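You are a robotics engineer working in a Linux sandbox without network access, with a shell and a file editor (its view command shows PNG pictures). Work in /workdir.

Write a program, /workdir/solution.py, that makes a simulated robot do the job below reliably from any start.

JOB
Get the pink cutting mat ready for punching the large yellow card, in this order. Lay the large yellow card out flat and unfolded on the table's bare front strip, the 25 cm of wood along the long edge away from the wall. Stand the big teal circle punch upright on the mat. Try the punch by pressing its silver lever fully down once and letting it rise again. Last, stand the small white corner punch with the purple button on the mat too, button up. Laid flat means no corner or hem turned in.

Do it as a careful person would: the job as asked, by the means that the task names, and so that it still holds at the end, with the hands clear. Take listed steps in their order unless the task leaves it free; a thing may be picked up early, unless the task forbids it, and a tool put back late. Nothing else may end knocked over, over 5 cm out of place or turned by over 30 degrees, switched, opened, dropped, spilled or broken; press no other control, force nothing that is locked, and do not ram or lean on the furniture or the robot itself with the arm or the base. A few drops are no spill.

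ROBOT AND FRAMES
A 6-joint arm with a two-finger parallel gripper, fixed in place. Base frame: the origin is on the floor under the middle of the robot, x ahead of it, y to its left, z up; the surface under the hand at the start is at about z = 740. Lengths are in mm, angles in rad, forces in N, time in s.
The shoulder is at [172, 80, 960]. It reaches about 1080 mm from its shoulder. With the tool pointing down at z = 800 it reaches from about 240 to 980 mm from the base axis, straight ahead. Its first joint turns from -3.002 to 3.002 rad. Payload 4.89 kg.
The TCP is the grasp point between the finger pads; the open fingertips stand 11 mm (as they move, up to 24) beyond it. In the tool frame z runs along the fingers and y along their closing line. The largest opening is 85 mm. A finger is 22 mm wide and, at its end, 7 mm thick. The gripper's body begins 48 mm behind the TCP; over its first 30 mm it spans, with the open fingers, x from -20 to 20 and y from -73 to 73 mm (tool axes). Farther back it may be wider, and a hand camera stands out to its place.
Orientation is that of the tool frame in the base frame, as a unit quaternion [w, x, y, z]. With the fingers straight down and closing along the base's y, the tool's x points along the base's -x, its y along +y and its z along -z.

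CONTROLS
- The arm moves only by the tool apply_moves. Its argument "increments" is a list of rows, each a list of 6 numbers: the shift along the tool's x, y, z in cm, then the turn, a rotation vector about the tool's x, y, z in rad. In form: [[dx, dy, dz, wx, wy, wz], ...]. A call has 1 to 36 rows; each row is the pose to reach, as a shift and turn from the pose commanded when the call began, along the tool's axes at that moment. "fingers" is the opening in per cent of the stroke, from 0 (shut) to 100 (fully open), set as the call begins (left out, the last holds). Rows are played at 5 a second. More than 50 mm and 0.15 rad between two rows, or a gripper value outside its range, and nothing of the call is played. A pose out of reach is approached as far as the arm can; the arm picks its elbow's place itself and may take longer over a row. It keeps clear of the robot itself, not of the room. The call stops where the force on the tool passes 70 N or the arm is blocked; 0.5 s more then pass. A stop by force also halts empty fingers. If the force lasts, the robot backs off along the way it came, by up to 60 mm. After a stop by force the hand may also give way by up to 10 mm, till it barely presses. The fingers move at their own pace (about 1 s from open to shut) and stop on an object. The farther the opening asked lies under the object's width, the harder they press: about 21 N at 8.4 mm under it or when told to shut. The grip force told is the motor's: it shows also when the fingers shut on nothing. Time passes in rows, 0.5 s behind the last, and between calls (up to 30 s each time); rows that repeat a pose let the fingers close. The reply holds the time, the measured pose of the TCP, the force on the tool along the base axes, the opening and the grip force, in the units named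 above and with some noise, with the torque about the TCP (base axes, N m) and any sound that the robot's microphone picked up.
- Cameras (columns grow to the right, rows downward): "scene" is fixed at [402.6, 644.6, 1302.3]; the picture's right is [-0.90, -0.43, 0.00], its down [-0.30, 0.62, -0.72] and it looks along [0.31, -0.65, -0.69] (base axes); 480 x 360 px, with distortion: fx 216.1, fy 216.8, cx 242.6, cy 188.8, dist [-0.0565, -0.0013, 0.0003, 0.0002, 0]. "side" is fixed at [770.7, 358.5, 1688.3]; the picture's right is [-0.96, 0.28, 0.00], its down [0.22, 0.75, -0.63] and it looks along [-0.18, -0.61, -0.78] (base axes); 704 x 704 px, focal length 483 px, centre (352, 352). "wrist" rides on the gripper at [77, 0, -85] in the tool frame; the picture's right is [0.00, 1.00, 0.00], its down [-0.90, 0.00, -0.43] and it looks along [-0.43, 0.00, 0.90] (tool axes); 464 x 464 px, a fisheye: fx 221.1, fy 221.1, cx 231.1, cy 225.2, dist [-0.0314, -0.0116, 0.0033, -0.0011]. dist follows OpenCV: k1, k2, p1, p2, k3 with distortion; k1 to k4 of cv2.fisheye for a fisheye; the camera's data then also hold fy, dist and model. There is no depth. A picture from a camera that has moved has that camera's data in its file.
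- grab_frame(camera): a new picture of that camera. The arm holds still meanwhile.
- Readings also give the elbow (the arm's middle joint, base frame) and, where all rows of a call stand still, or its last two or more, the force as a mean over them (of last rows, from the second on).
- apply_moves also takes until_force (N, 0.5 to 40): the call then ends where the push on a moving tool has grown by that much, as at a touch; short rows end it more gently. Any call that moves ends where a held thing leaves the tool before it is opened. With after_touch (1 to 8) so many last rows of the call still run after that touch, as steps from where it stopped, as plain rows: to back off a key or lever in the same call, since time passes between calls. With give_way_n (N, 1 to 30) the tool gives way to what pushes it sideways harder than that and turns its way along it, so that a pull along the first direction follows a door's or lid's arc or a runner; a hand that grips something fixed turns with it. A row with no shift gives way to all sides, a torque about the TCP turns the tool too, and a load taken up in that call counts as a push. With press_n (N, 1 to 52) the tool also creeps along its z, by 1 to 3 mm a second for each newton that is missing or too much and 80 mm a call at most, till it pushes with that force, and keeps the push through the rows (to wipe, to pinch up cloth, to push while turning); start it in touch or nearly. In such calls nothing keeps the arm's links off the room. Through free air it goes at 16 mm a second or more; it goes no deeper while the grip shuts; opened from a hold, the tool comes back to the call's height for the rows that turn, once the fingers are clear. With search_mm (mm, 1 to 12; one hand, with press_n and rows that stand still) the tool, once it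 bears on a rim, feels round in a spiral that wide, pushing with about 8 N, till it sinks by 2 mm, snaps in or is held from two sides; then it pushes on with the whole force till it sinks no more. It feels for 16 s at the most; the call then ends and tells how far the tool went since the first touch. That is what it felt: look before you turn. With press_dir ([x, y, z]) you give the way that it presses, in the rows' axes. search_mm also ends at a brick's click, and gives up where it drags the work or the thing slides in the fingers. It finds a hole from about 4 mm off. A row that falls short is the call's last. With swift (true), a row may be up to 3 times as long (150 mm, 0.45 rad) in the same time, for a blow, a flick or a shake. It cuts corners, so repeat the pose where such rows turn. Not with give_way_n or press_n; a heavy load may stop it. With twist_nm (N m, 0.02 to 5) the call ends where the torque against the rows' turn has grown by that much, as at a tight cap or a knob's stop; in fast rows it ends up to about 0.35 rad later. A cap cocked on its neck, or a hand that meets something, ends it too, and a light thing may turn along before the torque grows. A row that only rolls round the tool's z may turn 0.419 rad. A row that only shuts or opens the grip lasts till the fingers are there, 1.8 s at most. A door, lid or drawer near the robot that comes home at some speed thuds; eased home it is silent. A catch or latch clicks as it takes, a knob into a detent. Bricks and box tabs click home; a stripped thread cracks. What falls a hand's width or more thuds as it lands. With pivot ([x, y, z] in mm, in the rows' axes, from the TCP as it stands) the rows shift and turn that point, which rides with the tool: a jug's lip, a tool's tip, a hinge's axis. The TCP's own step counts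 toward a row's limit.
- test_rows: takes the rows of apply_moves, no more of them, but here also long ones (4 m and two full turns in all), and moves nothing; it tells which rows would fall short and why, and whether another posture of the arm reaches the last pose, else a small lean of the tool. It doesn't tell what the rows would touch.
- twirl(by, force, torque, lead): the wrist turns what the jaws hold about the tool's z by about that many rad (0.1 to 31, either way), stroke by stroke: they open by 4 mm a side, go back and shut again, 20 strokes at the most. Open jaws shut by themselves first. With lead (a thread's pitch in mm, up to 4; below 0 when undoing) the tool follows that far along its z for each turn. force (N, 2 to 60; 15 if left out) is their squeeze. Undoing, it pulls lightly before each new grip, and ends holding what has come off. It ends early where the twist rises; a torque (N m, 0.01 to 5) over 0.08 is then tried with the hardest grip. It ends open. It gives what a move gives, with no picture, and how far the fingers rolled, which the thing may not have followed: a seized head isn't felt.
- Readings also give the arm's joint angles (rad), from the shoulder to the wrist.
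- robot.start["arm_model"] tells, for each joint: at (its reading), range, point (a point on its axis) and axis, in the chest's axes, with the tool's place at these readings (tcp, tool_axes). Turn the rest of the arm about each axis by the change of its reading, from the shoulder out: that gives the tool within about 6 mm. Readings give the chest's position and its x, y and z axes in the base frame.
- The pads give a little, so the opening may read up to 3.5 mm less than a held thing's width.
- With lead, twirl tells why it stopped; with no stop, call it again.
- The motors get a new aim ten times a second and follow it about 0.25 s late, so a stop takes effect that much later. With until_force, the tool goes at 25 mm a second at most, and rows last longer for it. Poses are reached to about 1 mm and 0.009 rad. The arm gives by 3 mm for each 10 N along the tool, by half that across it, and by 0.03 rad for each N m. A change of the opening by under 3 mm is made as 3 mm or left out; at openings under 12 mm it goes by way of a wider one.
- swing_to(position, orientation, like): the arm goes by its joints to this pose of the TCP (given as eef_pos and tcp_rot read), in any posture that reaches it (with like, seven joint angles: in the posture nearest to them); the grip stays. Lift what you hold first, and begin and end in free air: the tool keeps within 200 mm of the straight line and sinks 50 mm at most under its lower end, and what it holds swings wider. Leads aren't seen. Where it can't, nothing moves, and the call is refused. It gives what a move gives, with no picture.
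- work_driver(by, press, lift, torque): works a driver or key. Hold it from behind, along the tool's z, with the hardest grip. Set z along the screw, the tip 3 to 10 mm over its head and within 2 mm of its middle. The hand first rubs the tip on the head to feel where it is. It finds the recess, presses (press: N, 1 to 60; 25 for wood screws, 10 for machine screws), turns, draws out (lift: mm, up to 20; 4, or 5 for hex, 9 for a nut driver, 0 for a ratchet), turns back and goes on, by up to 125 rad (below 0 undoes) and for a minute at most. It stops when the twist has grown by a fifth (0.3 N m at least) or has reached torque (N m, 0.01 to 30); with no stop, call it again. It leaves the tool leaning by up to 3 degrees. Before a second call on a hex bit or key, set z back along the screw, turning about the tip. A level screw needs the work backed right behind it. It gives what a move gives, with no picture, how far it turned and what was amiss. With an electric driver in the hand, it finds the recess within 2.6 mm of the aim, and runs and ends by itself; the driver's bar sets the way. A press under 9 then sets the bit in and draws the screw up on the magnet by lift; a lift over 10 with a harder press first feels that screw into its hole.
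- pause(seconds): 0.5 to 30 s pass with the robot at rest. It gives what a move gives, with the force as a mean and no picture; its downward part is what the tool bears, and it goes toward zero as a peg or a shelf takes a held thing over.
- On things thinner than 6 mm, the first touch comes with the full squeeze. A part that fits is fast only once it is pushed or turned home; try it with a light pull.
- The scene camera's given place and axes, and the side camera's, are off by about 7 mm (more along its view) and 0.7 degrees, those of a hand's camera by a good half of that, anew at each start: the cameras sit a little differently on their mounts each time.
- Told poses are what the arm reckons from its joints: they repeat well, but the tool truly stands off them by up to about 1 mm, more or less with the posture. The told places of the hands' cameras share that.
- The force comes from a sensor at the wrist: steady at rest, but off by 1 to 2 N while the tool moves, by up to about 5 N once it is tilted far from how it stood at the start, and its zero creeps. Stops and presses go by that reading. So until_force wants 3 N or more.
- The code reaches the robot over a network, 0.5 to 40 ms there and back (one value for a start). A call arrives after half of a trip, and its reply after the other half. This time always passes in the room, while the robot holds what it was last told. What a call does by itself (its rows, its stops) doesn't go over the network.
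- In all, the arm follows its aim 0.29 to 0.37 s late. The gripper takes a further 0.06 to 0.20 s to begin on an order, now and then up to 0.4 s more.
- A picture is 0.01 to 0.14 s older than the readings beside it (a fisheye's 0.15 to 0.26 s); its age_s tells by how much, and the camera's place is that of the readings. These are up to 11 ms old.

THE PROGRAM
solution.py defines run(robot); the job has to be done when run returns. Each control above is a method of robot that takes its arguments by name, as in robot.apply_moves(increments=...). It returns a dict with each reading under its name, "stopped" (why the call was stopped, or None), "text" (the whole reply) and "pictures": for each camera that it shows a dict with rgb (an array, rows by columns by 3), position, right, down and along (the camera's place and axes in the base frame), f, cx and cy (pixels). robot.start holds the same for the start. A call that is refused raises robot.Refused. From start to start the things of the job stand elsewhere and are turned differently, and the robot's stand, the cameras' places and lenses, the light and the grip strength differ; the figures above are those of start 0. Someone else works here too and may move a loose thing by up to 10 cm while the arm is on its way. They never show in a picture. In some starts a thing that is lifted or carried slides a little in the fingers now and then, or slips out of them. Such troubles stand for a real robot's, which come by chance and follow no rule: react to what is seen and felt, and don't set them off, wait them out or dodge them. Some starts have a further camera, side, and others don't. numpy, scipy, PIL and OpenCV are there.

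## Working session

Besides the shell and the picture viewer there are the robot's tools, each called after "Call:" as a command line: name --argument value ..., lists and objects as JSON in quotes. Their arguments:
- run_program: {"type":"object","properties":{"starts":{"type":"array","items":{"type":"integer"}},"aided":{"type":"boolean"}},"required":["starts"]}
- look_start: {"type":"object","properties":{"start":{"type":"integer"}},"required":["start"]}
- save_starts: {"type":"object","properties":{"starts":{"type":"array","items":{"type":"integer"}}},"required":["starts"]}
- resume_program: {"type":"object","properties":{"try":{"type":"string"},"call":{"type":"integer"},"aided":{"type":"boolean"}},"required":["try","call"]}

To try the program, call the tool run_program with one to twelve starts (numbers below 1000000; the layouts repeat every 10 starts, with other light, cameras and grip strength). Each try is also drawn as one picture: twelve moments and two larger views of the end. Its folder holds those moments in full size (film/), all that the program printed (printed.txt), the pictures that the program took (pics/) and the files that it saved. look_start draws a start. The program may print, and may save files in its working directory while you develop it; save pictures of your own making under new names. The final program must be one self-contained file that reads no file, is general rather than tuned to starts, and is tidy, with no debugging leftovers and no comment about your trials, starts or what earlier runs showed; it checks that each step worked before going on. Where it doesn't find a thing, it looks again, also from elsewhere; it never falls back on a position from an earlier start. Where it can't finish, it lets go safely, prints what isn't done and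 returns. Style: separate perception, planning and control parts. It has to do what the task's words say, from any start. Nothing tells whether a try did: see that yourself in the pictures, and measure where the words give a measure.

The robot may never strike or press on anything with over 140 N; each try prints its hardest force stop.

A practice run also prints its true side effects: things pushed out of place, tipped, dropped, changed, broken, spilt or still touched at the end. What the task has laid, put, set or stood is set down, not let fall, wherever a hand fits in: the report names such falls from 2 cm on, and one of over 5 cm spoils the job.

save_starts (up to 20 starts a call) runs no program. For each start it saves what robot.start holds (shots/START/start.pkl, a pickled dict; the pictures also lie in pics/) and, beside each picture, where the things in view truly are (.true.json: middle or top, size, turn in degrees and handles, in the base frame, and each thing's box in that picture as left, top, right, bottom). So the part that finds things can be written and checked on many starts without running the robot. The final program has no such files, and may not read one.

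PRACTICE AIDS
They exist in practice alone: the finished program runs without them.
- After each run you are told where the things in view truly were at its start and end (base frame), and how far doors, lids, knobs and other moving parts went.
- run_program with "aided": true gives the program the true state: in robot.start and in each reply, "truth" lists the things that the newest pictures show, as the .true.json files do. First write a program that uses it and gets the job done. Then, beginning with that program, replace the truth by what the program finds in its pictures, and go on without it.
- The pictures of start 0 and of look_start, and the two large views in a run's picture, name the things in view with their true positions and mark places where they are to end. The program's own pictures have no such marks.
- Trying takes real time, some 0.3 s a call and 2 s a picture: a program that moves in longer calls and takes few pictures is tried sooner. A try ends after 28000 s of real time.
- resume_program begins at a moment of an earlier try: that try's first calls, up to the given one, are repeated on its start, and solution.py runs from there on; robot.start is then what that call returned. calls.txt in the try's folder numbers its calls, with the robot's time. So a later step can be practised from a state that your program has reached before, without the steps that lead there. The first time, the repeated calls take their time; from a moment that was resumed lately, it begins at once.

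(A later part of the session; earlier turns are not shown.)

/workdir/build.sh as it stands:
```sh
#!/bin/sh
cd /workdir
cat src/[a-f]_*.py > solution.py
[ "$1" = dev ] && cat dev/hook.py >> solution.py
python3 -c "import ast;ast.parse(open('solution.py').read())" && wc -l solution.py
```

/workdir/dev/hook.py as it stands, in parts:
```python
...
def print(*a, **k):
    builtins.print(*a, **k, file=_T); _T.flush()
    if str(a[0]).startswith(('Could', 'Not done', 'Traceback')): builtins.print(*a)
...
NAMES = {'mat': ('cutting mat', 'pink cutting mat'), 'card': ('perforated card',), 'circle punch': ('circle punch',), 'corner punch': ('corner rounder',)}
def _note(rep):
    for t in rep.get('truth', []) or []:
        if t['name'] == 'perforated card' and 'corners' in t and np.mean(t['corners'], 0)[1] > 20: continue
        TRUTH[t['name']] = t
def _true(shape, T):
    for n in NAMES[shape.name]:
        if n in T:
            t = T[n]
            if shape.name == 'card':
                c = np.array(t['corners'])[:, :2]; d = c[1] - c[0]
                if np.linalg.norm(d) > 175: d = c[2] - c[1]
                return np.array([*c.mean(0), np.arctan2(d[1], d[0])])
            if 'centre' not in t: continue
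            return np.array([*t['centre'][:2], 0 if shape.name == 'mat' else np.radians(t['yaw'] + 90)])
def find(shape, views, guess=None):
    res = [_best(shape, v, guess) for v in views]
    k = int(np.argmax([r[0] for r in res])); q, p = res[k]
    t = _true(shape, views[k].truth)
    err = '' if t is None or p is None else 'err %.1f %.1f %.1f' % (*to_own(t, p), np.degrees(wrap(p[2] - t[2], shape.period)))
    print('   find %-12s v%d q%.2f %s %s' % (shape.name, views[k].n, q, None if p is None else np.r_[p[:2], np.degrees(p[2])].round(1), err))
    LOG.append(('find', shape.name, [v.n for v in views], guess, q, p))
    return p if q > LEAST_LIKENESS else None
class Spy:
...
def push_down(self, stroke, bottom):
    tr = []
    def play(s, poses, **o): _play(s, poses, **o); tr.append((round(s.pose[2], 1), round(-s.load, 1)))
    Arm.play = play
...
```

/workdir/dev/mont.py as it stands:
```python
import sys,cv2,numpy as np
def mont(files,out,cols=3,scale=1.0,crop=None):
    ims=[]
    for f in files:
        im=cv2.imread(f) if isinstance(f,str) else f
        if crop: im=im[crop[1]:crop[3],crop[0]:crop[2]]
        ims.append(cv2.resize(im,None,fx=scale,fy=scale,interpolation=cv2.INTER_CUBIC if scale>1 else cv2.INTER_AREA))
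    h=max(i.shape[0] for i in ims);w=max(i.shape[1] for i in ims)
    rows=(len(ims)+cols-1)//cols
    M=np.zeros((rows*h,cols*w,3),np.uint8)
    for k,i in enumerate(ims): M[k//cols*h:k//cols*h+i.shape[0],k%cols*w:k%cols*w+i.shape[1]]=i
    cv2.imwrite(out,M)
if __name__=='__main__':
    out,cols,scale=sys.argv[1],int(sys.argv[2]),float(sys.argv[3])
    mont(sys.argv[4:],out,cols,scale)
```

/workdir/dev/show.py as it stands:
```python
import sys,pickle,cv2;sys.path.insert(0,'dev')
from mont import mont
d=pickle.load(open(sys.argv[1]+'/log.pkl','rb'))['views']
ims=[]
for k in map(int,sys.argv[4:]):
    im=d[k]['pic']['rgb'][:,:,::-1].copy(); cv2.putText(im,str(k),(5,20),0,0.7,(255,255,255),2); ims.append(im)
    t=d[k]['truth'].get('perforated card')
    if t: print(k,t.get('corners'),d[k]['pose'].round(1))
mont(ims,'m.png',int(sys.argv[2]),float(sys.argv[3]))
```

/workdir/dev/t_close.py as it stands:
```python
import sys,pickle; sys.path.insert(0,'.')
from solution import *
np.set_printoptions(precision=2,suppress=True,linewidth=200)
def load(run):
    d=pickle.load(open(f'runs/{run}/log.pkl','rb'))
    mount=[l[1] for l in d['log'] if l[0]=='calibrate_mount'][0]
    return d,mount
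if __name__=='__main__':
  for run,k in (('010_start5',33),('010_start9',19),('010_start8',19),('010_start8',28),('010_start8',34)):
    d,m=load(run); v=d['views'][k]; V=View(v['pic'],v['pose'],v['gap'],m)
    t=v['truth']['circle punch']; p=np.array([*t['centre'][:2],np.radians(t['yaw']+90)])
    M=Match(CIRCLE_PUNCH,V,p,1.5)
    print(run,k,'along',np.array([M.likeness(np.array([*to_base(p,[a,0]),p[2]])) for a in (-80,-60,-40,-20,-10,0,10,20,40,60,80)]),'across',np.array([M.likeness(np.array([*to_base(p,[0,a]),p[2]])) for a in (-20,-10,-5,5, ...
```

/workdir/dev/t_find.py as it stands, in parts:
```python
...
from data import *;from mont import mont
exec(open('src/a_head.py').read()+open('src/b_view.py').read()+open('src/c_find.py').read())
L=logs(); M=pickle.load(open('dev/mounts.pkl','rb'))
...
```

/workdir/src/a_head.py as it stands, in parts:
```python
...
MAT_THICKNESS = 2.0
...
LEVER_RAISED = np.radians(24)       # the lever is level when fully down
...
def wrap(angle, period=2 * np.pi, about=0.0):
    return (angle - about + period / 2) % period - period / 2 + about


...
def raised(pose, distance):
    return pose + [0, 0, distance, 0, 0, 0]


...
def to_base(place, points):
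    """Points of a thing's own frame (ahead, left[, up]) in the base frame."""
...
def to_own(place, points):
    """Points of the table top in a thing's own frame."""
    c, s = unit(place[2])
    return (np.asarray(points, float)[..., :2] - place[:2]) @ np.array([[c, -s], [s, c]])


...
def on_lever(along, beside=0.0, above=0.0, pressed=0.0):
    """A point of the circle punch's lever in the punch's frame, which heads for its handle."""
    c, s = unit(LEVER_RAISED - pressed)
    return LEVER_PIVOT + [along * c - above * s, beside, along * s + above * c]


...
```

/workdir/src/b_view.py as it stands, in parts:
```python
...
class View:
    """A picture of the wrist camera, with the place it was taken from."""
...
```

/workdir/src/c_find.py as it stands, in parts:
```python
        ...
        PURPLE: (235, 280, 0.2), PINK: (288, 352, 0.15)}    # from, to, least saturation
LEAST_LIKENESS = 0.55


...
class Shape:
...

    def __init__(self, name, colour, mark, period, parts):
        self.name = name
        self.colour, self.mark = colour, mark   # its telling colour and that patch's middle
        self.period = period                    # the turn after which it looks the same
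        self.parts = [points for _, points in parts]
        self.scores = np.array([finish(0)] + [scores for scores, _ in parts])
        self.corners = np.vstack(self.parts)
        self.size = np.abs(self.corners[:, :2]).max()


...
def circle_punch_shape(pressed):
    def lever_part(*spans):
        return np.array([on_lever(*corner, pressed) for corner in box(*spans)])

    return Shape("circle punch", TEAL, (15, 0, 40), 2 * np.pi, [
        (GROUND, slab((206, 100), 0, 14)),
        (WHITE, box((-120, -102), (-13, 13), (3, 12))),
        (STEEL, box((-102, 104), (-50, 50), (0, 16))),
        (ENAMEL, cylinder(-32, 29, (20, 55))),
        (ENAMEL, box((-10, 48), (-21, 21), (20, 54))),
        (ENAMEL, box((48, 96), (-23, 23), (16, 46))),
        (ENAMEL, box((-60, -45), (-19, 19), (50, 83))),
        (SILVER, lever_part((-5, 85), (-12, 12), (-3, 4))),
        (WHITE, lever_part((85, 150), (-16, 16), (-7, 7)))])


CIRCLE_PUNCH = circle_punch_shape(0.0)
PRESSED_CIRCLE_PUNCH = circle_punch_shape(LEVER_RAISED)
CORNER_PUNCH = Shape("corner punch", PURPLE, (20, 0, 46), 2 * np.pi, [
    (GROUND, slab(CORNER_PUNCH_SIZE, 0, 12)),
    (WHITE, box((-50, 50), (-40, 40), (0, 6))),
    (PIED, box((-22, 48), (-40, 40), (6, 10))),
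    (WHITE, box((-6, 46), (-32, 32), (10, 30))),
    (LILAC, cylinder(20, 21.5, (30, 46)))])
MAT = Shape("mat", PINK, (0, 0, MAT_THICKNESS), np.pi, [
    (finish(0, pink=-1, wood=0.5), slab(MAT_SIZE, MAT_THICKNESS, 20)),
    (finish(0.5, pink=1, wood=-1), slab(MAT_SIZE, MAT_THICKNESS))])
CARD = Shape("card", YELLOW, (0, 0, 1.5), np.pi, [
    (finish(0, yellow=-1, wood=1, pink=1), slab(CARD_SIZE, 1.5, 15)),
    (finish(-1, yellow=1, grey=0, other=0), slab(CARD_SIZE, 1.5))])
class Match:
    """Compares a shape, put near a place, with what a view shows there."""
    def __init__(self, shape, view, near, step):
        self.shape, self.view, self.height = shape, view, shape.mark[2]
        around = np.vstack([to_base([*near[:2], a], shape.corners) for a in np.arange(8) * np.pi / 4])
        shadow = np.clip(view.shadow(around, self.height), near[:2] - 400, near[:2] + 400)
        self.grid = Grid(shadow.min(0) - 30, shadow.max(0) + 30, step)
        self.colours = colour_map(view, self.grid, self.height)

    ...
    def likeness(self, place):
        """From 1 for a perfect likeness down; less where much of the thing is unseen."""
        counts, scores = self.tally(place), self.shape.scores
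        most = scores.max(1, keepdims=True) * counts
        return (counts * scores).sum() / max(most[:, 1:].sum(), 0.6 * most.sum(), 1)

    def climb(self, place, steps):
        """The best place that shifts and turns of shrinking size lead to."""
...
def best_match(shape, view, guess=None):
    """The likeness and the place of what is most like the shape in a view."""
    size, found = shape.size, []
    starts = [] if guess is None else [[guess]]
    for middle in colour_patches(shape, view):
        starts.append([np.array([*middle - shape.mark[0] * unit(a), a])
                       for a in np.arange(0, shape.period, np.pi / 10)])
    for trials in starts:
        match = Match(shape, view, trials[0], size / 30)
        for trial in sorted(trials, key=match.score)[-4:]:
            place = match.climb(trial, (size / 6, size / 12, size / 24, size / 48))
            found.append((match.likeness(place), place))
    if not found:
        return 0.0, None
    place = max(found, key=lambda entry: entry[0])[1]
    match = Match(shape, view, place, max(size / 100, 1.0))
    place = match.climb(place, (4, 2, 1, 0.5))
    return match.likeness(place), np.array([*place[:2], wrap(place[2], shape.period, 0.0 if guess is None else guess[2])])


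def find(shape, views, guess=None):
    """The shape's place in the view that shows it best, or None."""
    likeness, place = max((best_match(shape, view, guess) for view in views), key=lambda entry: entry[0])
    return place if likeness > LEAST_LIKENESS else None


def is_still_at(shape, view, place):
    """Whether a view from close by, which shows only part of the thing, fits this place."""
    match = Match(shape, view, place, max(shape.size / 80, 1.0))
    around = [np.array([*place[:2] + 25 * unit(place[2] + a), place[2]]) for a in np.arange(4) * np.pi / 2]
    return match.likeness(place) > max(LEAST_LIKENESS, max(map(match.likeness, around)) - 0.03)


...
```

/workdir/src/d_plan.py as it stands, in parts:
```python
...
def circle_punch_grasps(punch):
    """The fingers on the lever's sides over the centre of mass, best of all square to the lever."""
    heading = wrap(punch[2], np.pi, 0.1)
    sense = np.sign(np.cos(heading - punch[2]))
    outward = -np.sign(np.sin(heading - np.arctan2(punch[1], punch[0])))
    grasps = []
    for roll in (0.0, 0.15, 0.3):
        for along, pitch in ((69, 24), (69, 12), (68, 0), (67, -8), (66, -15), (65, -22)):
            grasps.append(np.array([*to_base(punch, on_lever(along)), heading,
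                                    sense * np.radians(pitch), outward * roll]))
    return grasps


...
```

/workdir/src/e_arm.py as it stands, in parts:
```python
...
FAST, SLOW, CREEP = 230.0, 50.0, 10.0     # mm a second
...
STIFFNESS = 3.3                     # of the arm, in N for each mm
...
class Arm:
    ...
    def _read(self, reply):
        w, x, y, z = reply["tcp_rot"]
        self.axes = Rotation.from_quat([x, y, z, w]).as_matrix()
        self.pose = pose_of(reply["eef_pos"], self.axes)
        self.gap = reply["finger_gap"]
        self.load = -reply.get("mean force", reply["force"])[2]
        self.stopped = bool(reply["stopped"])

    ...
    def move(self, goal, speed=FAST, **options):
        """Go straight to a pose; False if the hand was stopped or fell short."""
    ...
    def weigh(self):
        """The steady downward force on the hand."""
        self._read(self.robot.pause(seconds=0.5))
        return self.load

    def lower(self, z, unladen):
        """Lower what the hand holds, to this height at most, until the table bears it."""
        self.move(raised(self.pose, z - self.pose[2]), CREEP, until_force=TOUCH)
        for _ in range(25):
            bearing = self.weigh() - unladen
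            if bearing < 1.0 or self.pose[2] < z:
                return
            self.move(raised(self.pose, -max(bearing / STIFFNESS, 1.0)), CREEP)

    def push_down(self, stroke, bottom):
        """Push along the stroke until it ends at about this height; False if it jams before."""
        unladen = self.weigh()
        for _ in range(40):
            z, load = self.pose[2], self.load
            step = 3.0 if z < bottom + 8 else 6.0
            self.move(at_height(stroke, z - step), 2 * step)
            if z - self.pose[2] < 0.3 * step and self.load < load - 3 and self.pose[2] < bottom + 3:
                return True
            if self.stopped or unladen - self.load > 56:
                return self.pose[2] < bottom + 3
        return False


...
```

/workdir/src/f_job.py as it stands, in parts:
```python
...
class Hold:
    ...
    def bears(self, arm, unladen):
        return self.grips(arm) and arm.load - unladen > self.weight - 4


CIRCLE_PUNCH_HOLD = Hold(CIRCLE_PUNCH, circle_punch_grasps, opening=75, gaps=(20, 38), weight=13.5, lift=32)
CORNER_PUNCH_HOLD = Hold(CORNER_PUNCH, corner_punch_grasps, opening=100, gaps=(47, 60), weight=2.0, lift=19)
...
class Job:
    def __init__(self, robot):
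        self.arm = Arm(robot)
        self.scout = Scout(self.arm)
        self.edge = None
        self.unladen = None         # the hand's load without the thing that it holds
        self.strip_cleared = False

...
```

View /workdir/m.png

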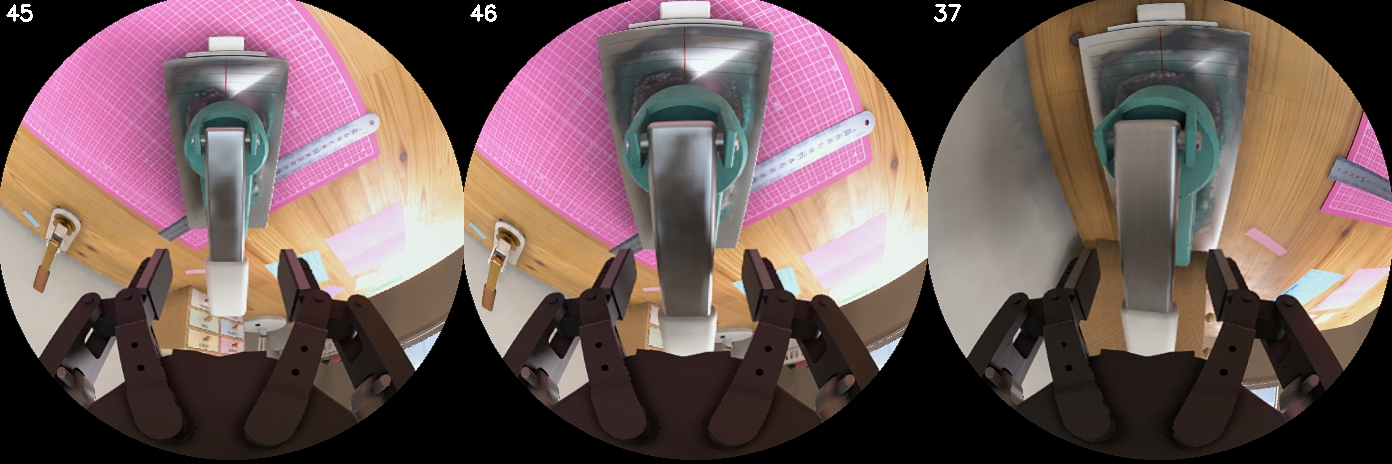

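```bash
cd /workdir && awk '/carry_circle_punch/{p=1} p' runs/018_start5/trace.txt | grep -v "find mat\|pause" | cut -c1-190 | head -100
```

```text
== carry_circle_punch call 82
== approach call 91
   find circle punch v33 q0.84 [948.2 -27.6 -88.8] err -1.4 3.2 1.2
94 t163 apply {'fingers': 75} [823.8, -22.5, 990.0] F [0.7, -0.29, 0.06] T [0.04, 0.12, -0.03] gap 64.4  
   find circle punch v34 q0.93 [945.2 -28.2 -89.5] err -0.8 0.2 0.5
99 t172 apply {'until_force': 4.0} [945.4, -16.9, 894.3] F [-0.73, 1.36, 2.7] T [-0.05, -0.11, 0.06] gap 64.4  
   find circle punch v35 q0.91 [946.1 -29.9 -89.8] err 0.9 1.1 0.2
101 t176 apply {'until_force': 4.0} [946.4, -41.4, 843.9] F [-0.29, 1.33, 3.13] T [-0.06, 0.0, 0.03] gap 64.4  
   is_still_at True
  -> approach (array([946.14, -29.86,  -1.57]), array([946.18, -40.9 , 844.06,   1.57,  -0.42,  -0.  ]))
   spot_for_circle_punch [ 600.98 -269.43   -1.58]
104 t180 apply {'fingers': 0} [945.4, -41.1, 843.5] F [-3.02, 1.76, 2.9] T [0.01, -0.06, 0.01] gap 25.5  
106 t186 apply {'until_force': 6} [877.6, -40.7, 875.9] F [0.17, 0.72, -10.87] T [-0.05, 0.11, -0.01] gap 25.5  
107 t190 apply {'until_force': 6} [809.2, -40.9, 874.7] F [0.06, 0.93, -10.92] T [-0.02, 0.03, 0.0] gap 25.5  
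108 t194 apply {'until_force': 6} [739.4, -40.6, 875.7] F [0.22, 0.68, -11.13] T [0.04, 0.11, -0.01] gap 25.5  
109 t198 apply {'until_force': 6} [670.2, -41.8, 875.6] F [-0.19, 0.82, -10.32] T [0.02, 0.03, 0.01] gap 25.5  
110 t202 apply {'until_force': 6} [600.7, -41.5, 876.2] F [-0.42, 0.95, -10.97] T [-0.02, 0.0, 0.0] gap 25.5  
111 t206 apply {'until_force': 6} [600.7, -100.5, 875.9] F [-0.7, 0.81, -10.6] T [0.0, -0.05, 0.06] gap 25.5  
112 t210 apply {'until_force': 6} [600.6, -161.3, 876.0] F [0.27, 1.36, -11.04] T [-0.1, 0.15, -0.04] gap 25.5  
113 t214 apply {'until_force': 6} [600.9, -220.3, 876.6] F [0.52, 1.04, -10.54] T [-0.08, 0.09, -0.02] gap 25.5  
114 t217 apply {'until_force': 6} [601.0, -280.9, 875.5] F [0.1, 0.8, -11.01] T [-0.08, 0.01, 0.02] gap 25.5  
115 t221 apply {'until_force': 4.0} [601.9, -280.7, 845.8] F [0.2, 1.5, -10.0] T [-0.06, 0.07, -0.03] gap 25.5 stopped in row 17: the force on the tool changed by as much as was asked; the c
121 t231 apply {'fingers': 75} [601.5, -280.3, 845.5] F [-0.42, 1.29, 1.03] T [-0.05, -0.01, 0.01] gap 64.1  
== circle_punch_stands call 122
   find circle punch v37 q0.87 [ 603.2 -265.9  -90.1] err -1.1 1.2 -0.1
  -> circle_punch_stands True
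== try_circle_punch call 127
== approach call 127
   find circle punch v39 q0.87 [ 603.2 -265.9  -89.4] err -1.1 1.2 0.6
130 t246 apply {'fingers': 40} [603.4, -266.2, 989.9] F [-0.98, -0.35, 0.27] T [0.02, -0.16, 0.0] gap 33.9  
   find circle punch v40 q0.89 [ 602.4 -266.7  -90.1] err -0.3 0.4 -0.1
134 t253 apply {'until_force': 4.0} [602.2, -322.5, 966.0] F [-0.24, 0.03, 0.75] T [-0.06, -0.06, 0.01] gap 33.9  
   find circle punch v41 q0.89 [ 602.7 -265.7  -90.1] err -1.3 0.7 -0.1
136 t257 apply {'until_force': 4.0} [602.1, -321.5, 910.5] F [-0.43, -0.13, 1.24] T [-0.02, -0.08, 0.01] gap 33.9  
   is_still_at True
  -> approach (array([ 602.68, -265.7 ,   -1.57]), array([ 602.59, -321.35,  910.49,   -1.57,    0.  ,    0.  ]))
138 t260 apply {'fingers': 0} [602.3, -321.7, 909.7] F [-0.07, 0.41, 0.98] T [-0.12, 0.01, 0.01] gap 0.0  
162 t338 apply {} [602.7, -336.3, 849.5] F [-1.89, -5.21, 20.97] T [-0.26, 0.02, 0.0] gap 0.0  {'heard': 'thud'}
   push True bottom 849.0 [(910.0, 1.2), (907.3, 0.1), (907.7, 0.3), (907.9, 0.4), (906.2, 0.2), (905.4, 1.1), (905.2, 1.1), (905.3, 1.2), (903.6, 0.1), (902.6, 0.1), (902.8, -0.1), (899.0, 
167 t351 apply {'fingers': 100} [602.5, -321.1, 938.2] F [-1.17, -0.16, 0.18] T [-0.01, -0.14, -0.02] gap 85.3  
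   lever_is_up True
== carry_corner_punch call 171
== approach call 178
   find corner punch v48 q0.87 [ 304.9 -549.1   13.9] err 1.8 -0.5 -0.1
181 t374 apply {'fingers': 100} [303.2, -550.1, 987.4] F [-0.68, 0.29, 0.24] T [-0.07, -0.05, -0.02] gap 85.3  
   find corner punch v49 q0.84 [ 304.6 -550.1   14.7] err 1.3 -1.4 0.7
186 t381 apply {'until_force': 4.0} [323.8, -545.4, 827.3] F [-0.44, 0.02, 0.88] T [0.0, -0.01, 0.01] gap 85.3  
   find corner punch v50 q0.81 [ 305.4 -550.4   14.7] err 2.0 -1.9 0.7
188 t385 apply {'until_force': 4.0} [324.1, -545.2, 771.7] F [-0.05, 0.13, -0.07] T [-0.06, 0.03, 0.0] gap 85.3  
   is_still_at True
  -> approach (array([ 305.43, -550.4 ,    0.26]), array([ 324.77, -545.32,  772.  ,   -1.31,    0.  ,    0.  ]))
   spot_for_corner_punch [ 710.02 -121.5     0.26]
191 t389 apply {'fingers': 0} [324.2, -545.1, 771.8] F [-0.05, 0.23, 0.09] T [0.02, 0.04, 0.0] gap 51.9  
193 t394 apply {'until_force': 6} [325.4, -484.2, 790.6] F [-0.75, -0.59, -1.13] T [0.07, -0.17, -0.01] gap 51.9  
194 t398 apply {'until_force': 6} [324.9, -423.4, 790.7] F [-0.43, 0.02, -1.33] T [0.02, -0.05, 0.0] gap 51.9  
195 t402 apply {'until_force': 6} [325.4, -361.6, 790.6] F [-0.92, -0.03, -1.11] T [-0.05, -0.13, 0.0] gap 51.9  
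196 t406 apply {'until_force': 6} [324.6, -299.9, 791.0] F [-0.57, -0.56, -1.41] T [0.09, -0.1, 0.0] gap 51.9  
197 t410 apply {'until_force': 6} [325.7, -238.8, 790.6] F [-0.05, -0.78, -1.23] T [0.14, -0.05, -0.01] gap 51.9  
198 t413 apply {'until_force': 6} [323.9, -177.5, 790.1] F [-0.61, -0.46, -1.03] T [0.07, -0.05, 0.0] gap 51.9  
199 t417 apply {'until_force': 6} [325.5, -116.1, 791.4] F [-0.73, -0.27, -0.93] T [0.05, -0.08, -0.02] gap 51.9  
200 t421 apply {'until_force': 6} [393.0, -116.5, 791.5] F [-0.83, -0.59, -1.01] T [0.09, -0.11, 0.01] gap 51.9  
201 t425 apply {'until_force': 6} [460.0, -116.2, 791.4] F [-0.8, -0.86, -1.4] T [0.14, -0.08, 0.01] gap 51.9  
202 t429 apply {'until_force': 6} [527.8, -115.7, 791.3] F [-0.95, -1.13, -1.25] T [0.15, -0.16, 0.0] gap 51.9  
203 t433 apply {'until_force': 6} [594.0, -116.3, 790.9] F [-0.53, -0.46, -0.3] T [-0.01, -0.07, 0.02] gap 51.9  
204 t437 apply {'until_force': 6} [662.9, -116.0, 790.8] F [-1.3, -0.49, 0.93] T [-0.05, 0.05, 0.0] gap 51.9  
205 t441 apply {'until_force': 6} [728.5, -116.9, 791.1] F [-0.54, -0.32, -1.72] T [0.02, -0.04, 0.01] gap 51.9  
206 t444 apply {'until_force': 4.0} [729.1, -117.1, 774.0] F [0.1, 0.5, 1.1] T [-0.06, 0.11, -0.02] gap 51.9 stopped in row 12: the force on the tool changed by as much as was asked; the com
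208 t448 apply {'fingers': 100} [729.1, -117.0, 774.0] F [-0.01, -0.33, 0.94] T [0.07, 0.03, -0.01] gap 85.3  
== corner_punch_stands call 209
   find corner punch v52 q0.86 [ 709.6 -121.1   15.2] err 2.5 -0.7 1.2
  -> corner_punch_stands True
== review call 216
== card_is_laid call 216
   find card         v55 q0.98 [ 304.  -201.1    0.3] err -0.5 -0.1 -0.1
  -> card_is_laid True
== circle_punch_stands call 218
   find circle punch v56 q0.86 [ 603.7 -267.2  -89.4] err 0.2 1.7 0.6
  -> circle_punch_stands True
== corner_punch_stands call 224
   find corner punch v59 q0.85 [ 709.5 -119.8   14. ] err 2.8 0.5 -0.0
  -> corner_punch_stands True
cpu 14 s, views 62
```

```bash
cd /workdir && grep -n "find mat" runs/018_start5/trace.txt; for s in 3 8 9; do grep -h "find mat" runs/018_start$s/trace.txt | awk '{print $4}' | tr '\n' ' '; echo; done; python3 dev/show.py runs/018_start5 3 1 29 30 31 >/dev/null
```

```text
3:   find mat          v0 q0.86 [ 650.5 -199.7    0.1] err 0.5 0.3 0.1
7:   find mat          v0 q0.86 [ 650.5 -199.7    0.1] err 0.5 0.3 0.1
41:   find mat          v18 q0.85 [ 650.5 -201.6   -0.1] err 0.5 -1.6 -0.1
45:   find mat          v18 q0.86 [ 650.5 -200.5    0.1] err 0.5 -0.5 0.1
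69:   find mat          v28 q0.45 [ 582.2 -129.2   89.6] err -67.8 70.8 89.6
70:   find mat          v29 q0.40 [ 582.3 -129.    89.8] err -67.7 71.0 89.8
71:   find mat          v30 q0.63 [ 581.  -269.3   89.6] err -69.0 -69.3 89.6
100:   find mat          v38 q0.87 [ 649.5 -200.3   -0.1] err -0.5 -0.3 -0.1
119:   find mat          v44 q0.42 [ 581.1 -129.7   89.7] err -68.9 70.3 89.7
120:   find mat          v45 q0.88 [ 650.1 -201.5    0. ] err 0.1 -1.5 0.0
151:   find mat          v53 q0.39 [ 581.4 -130.1   89.7] err -68.6 69.9 89.7
152:   find mat          v54 q0.85 [ 651.3 -199.8   -0. ] err 1.3 0.2 -0.0
160:   find mat          v57 q0.39 [ 583.1 -132.5  -90. ] err -66.9 67.5 90.0
161:   find mat          v58 q0.85 [ 651.6 -200.    -0. ] err 1.6 0.0 -0.0
165:   find mat          v60 q0.39 [ 583.2 -132.3  -90. ] err -66.8 67.7 90.0
166:   find mat          v61 q0.85 [ 651.8 -200.1   -0. ] err 1.8 -0.1 -0.0
q0.87 q0.87 q0.87 q0.87 q0.96 q0.89 q0.89 
q0.86 q0.86 q0.97 q0.96 q0.96 q0.51 q0.96 q0.44 q0.96 q0.89 q0.89 q0.49 q0.87 q0.49 q0.87 q0.45 q0.84 q0.45 q0.84 q0.45 q0.84 
q0.86 q0.87 q0.96 q0.87 q0.88 q0.85 q0.85 q0.85 
```

View /workdir/m.png

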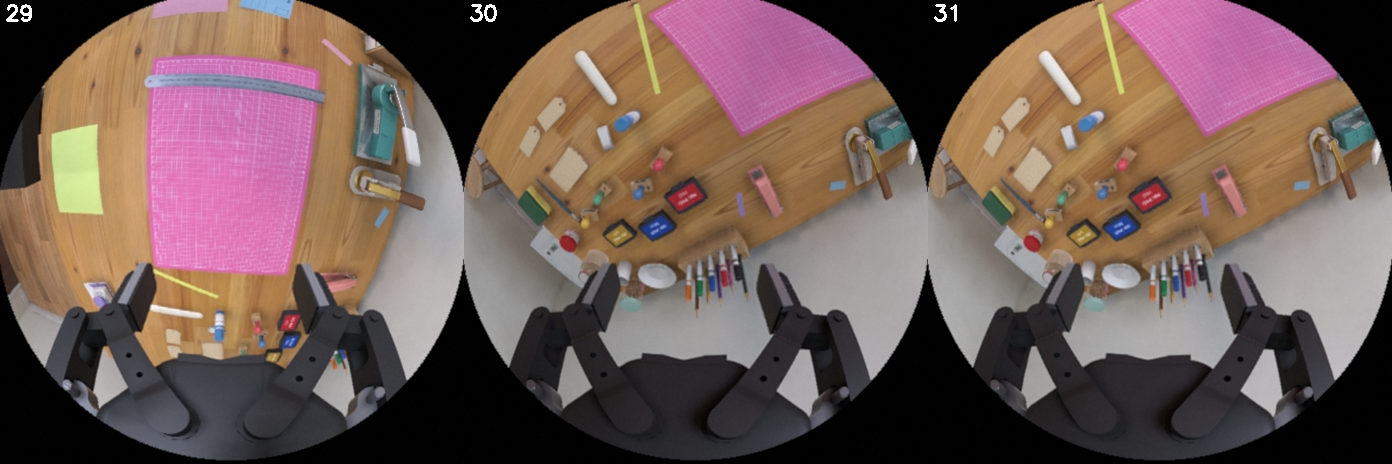

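```bash
cd /workdir && cat > dev/ed.py <<'E'
def sub(f,a,b):
    s=open(f).read(); assert s.count(a)==1,(f,a,s.count(a)); open(f,'w').write(s.replace(a,b))
E
python3 - <<'E'
import sys; sys.path.insert(0,'dev')
from ed import sub
f='src/c_find.py'
sub(f,'''LEAST_LIKENESS = 0.55
''','')
sub(f,'''    def __init__(self, name, colour, mark, period, parts):
        self.name = name
''','''    def __init__(self, name, colour, mark, period, least, parts):
        self.name = name
''')
sub(f,'''        self.parts = [points''','''        self.least = least                      # the likeness from which it counts as found
        self.parts = [points''')
sub(f,'(15, 0, 40), 2 * np.pi, [','(15, 0, 40), 2 * np.pi, 0.6, [')
sub(f,'(20, 0, 46), 2 * np.pi, [','(20, 0, 46), 2 * np.pi, 0.58, [')
sub(f,'(0, 0, MAT_THICKNESS), np.pi, [','(0, 0, MAT_THICKNESS), np.pi, 0.72, [')
sub(f,'(0, 0, 1.5), np.pi, [','(0, 0, 1.5), np.pi, 0.7, [')
sub(f,'''        for trial in sorted(trials, key=match.score)[-4:]:
            place = match.climb(trial, (size / 6, size / 12, size / 24, size / 48))
            found.append((match.likeness(place), place))
''','''        place = max((match.climb(trial, size / np.array([6, 12, 24, 48]))
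                     for trial in sorted(trials, key=match.score)[-4:]), key=match.score)
        found.append((Match(shape, view, place, size / 30).likeness(place), place))
''')
sub(f,'''    return match.likeness(place), np.array([*place[:2], wrap(place[2], shape.period, 0.0 if guess is None else guess[2])])''',
'''    place[2] = wrap(place[2], shape.period, 0.0 if guess is None else guess[2])
    return match.likeness(place), place''')
sub(f,'likeness > LEAST_LIKENESS else','likeness > shape.least else')
sub(f,'''max(LEAST_LIKENESS, max(map(match.likeness, around)) - 0.03)''','''max(shape.least / 2, max(map(match.likeness, around)) - 0.02)''')
sub('dev/hook.py','q > LEAST_LIKENESS','q > shape.least')
f='src/d_plan.py'
sub(f,'''    """The fingers on the lever's sides over the centre of mass, best of all square to the lever."""''',
'''    """The fingers on the lever's sides over the centre of mass, where the punch hangs level.

    Where the arm can't lean that way, they take the front of the handle instead.
    """''')
sub(f,'''    grasps = []
    for roll in (0.0, 0.15, 0.3):
        for along, pitch in ((69, 24), (69, 12), (68, 0), (67, -8), (66, -15), (65, -22)):
            grasps.append(np.array([*to_base(punch, on_lever(along)), heading,
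                                    sense * np.radians(pitch), outward * roll]))
    return grasps
''','''    return [np.array([*to_base(punch, on_lever(along)), heading, sense * pitch, outward * roll])
            for along, pitch in ((68, LEVER_RAISED), (92, -0.17), (92, -0.35)) for roll in (0.0, 0.15, 0.3)]
''')
f='src/e_arm.py'
sub(f,'''        self.load = -reply.get("mean force", reply["force"])[2]
''','''        self.force = np.array(reply.get("mean force", reply["force"]))
''')
sub(f,'''        """The steady downward force on the hand."""
        self._read(self.robot.pause(seconds=0.5))
        return self.load
''','''        """The steady force on the hand."""
        self._read(self.robot.pause(seconds=0.5))
        return self.force
''')
sub(f,'''        """Lower what the hand holds, to this height at most, until the table bears it."""''',
'''        """Lower what the hand holds, to this height at most, until the table bears it.

        A thing that hangs askew pushes sideways as it tips level, and the hand goes along.
        """''')
sub(f,'''            bearing = self.weigh() - unladen
            if bearing < 1.0 or self.pose[2] < z:
                return
            self.move(raised(self.pose, -max(bearing / STIFFNESS, 1.0)), CREEP)
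''','''            *sideways, up = self.weigh() - unladen
            if up > -1.0 or self.pose[2] < z:
                return
            push = np.linalg.norm(sideways)
            slant = 0.9 * np.array(sideways) / push if push > 0.8 else (0, 0)
            self.move(self.pose + max(-up / STIFFNESS, 1.0) * np.array([*slant, -1, 0, 0, 0]), CREEP)
''')
sub(f,'''        unladen = self.weigh()
        for _ in range(40):
            z, load = self.pose[2], self.load
''','''        unladen = self.weigh()[2]
        for _ in range(40):
            z, push = self.pose[2], self.force[2]
''')
sub(f,'self.load < load - 3 and','self.force[2] > push + 3 and')
sub(f,'unladen - self.load > 56','self.force[2] - unladen > 56')
f='src/f_job.py'
sub(f,'arm.load - unladen > self.weight - 4','unladen[2] - arm.force[2] > self.weight - 4')
sub(f,'weight=13.5, lift=32','weight=13.5, lift=40')
sub(f,"# the hand's load without the thing that it holds","# the force on the hand without the thing that it holds")
sub('dev/hook.py','round(-s.load, 1)','round(s.force[2], 1)')
E
./build.sh; cat > dev/t_reg.py <<'E'
import sys,glob; sys.path.insert(0,'dev')
from t_close import *
src=open('dev/hook.py').read()
exec(src[src.index('NAMES ='):src.index('def _note')]); exec(src[src.index('def _true'):src.index('def find(')])
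SH={s.name:s for s in (MAT,CARD,CIRCLE_PUNCH,CORNER_PUNCH)}
Q={}
for run in sys.argv[1:]:
    run=run.split('/')[-1]; d,m=load(run); Vs={}
    for l in d['log']:
        if l[0]!='find': continue
        _,name,ks,guess,q0,p0=l; sh=SH[name]
        for k in ks:
            v=d['views'][k]
            if k not in Vs: Vs[k]=View(v['pic'],v['pose'],v['gap'],m)
        res=[best_match(sh,Vs[k],guess) for k in ks]; i=int(np.argmax([r[0] for r in res])); q,p=res[i]; k=ks[i]
        t=_true(sh,d['views'][k]['truth'])
        ref=t if t is not None else p0
        if p is None or ref is None: print(run,name,k,q,p); continue
        e=np.array([*to_own(ref,p),np.degrees(wrap(p[2]-ref[2],sh.period))])
        Q.setdefault(name,[]).append(q)
        if q<sh.least+0.08 or np.hypot(*e[:2])>6 or abs(e[2])>4.5: print(run,name,'v',k,'q %.2f (was %.2f)'%(q,q0),'err',e,'z %.0f'%d['views'][k]['pose'][2])
for n in Q: print(n,np.percentile(Q[n],[0,5,50,100]))
E
time python3 dev/t_reg.py runs/018_start* runs/010_start8
```

```text
976 solution.py
018_start5 mat v 30 q 0.63 (was 0.63) err [ 2.37 -0.39 -0.11] z 1081
mat [0.63 0.84 0.87 0.97]
card [0.91 0.93 0.97 0.99]
circle punch [0.77 0.79 0.87 0.95]
corner punch [0.7  0.74 0.81 0.89]
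real	0m35.001s
user	0m34.616s
sys	0m1.314s
```

```bash
cd /workdir && ./build.sh dev && cat > dev/tr.sh <<'E'
#!/bin/sh
# short digest of a run's trace
for d in "$@"; do echo "#### $d"; grep -E "^== (slide|carry|try|review)|stopped in|heard|False|Could|Traceback|cpu|push |left|slip" $d/trace.txt | grep -v "until_force': 4.0.*stopped in row" | cut -c1-170; done
E
chmod +x dev/tr.sh
```

```text
1060 solution.py
```

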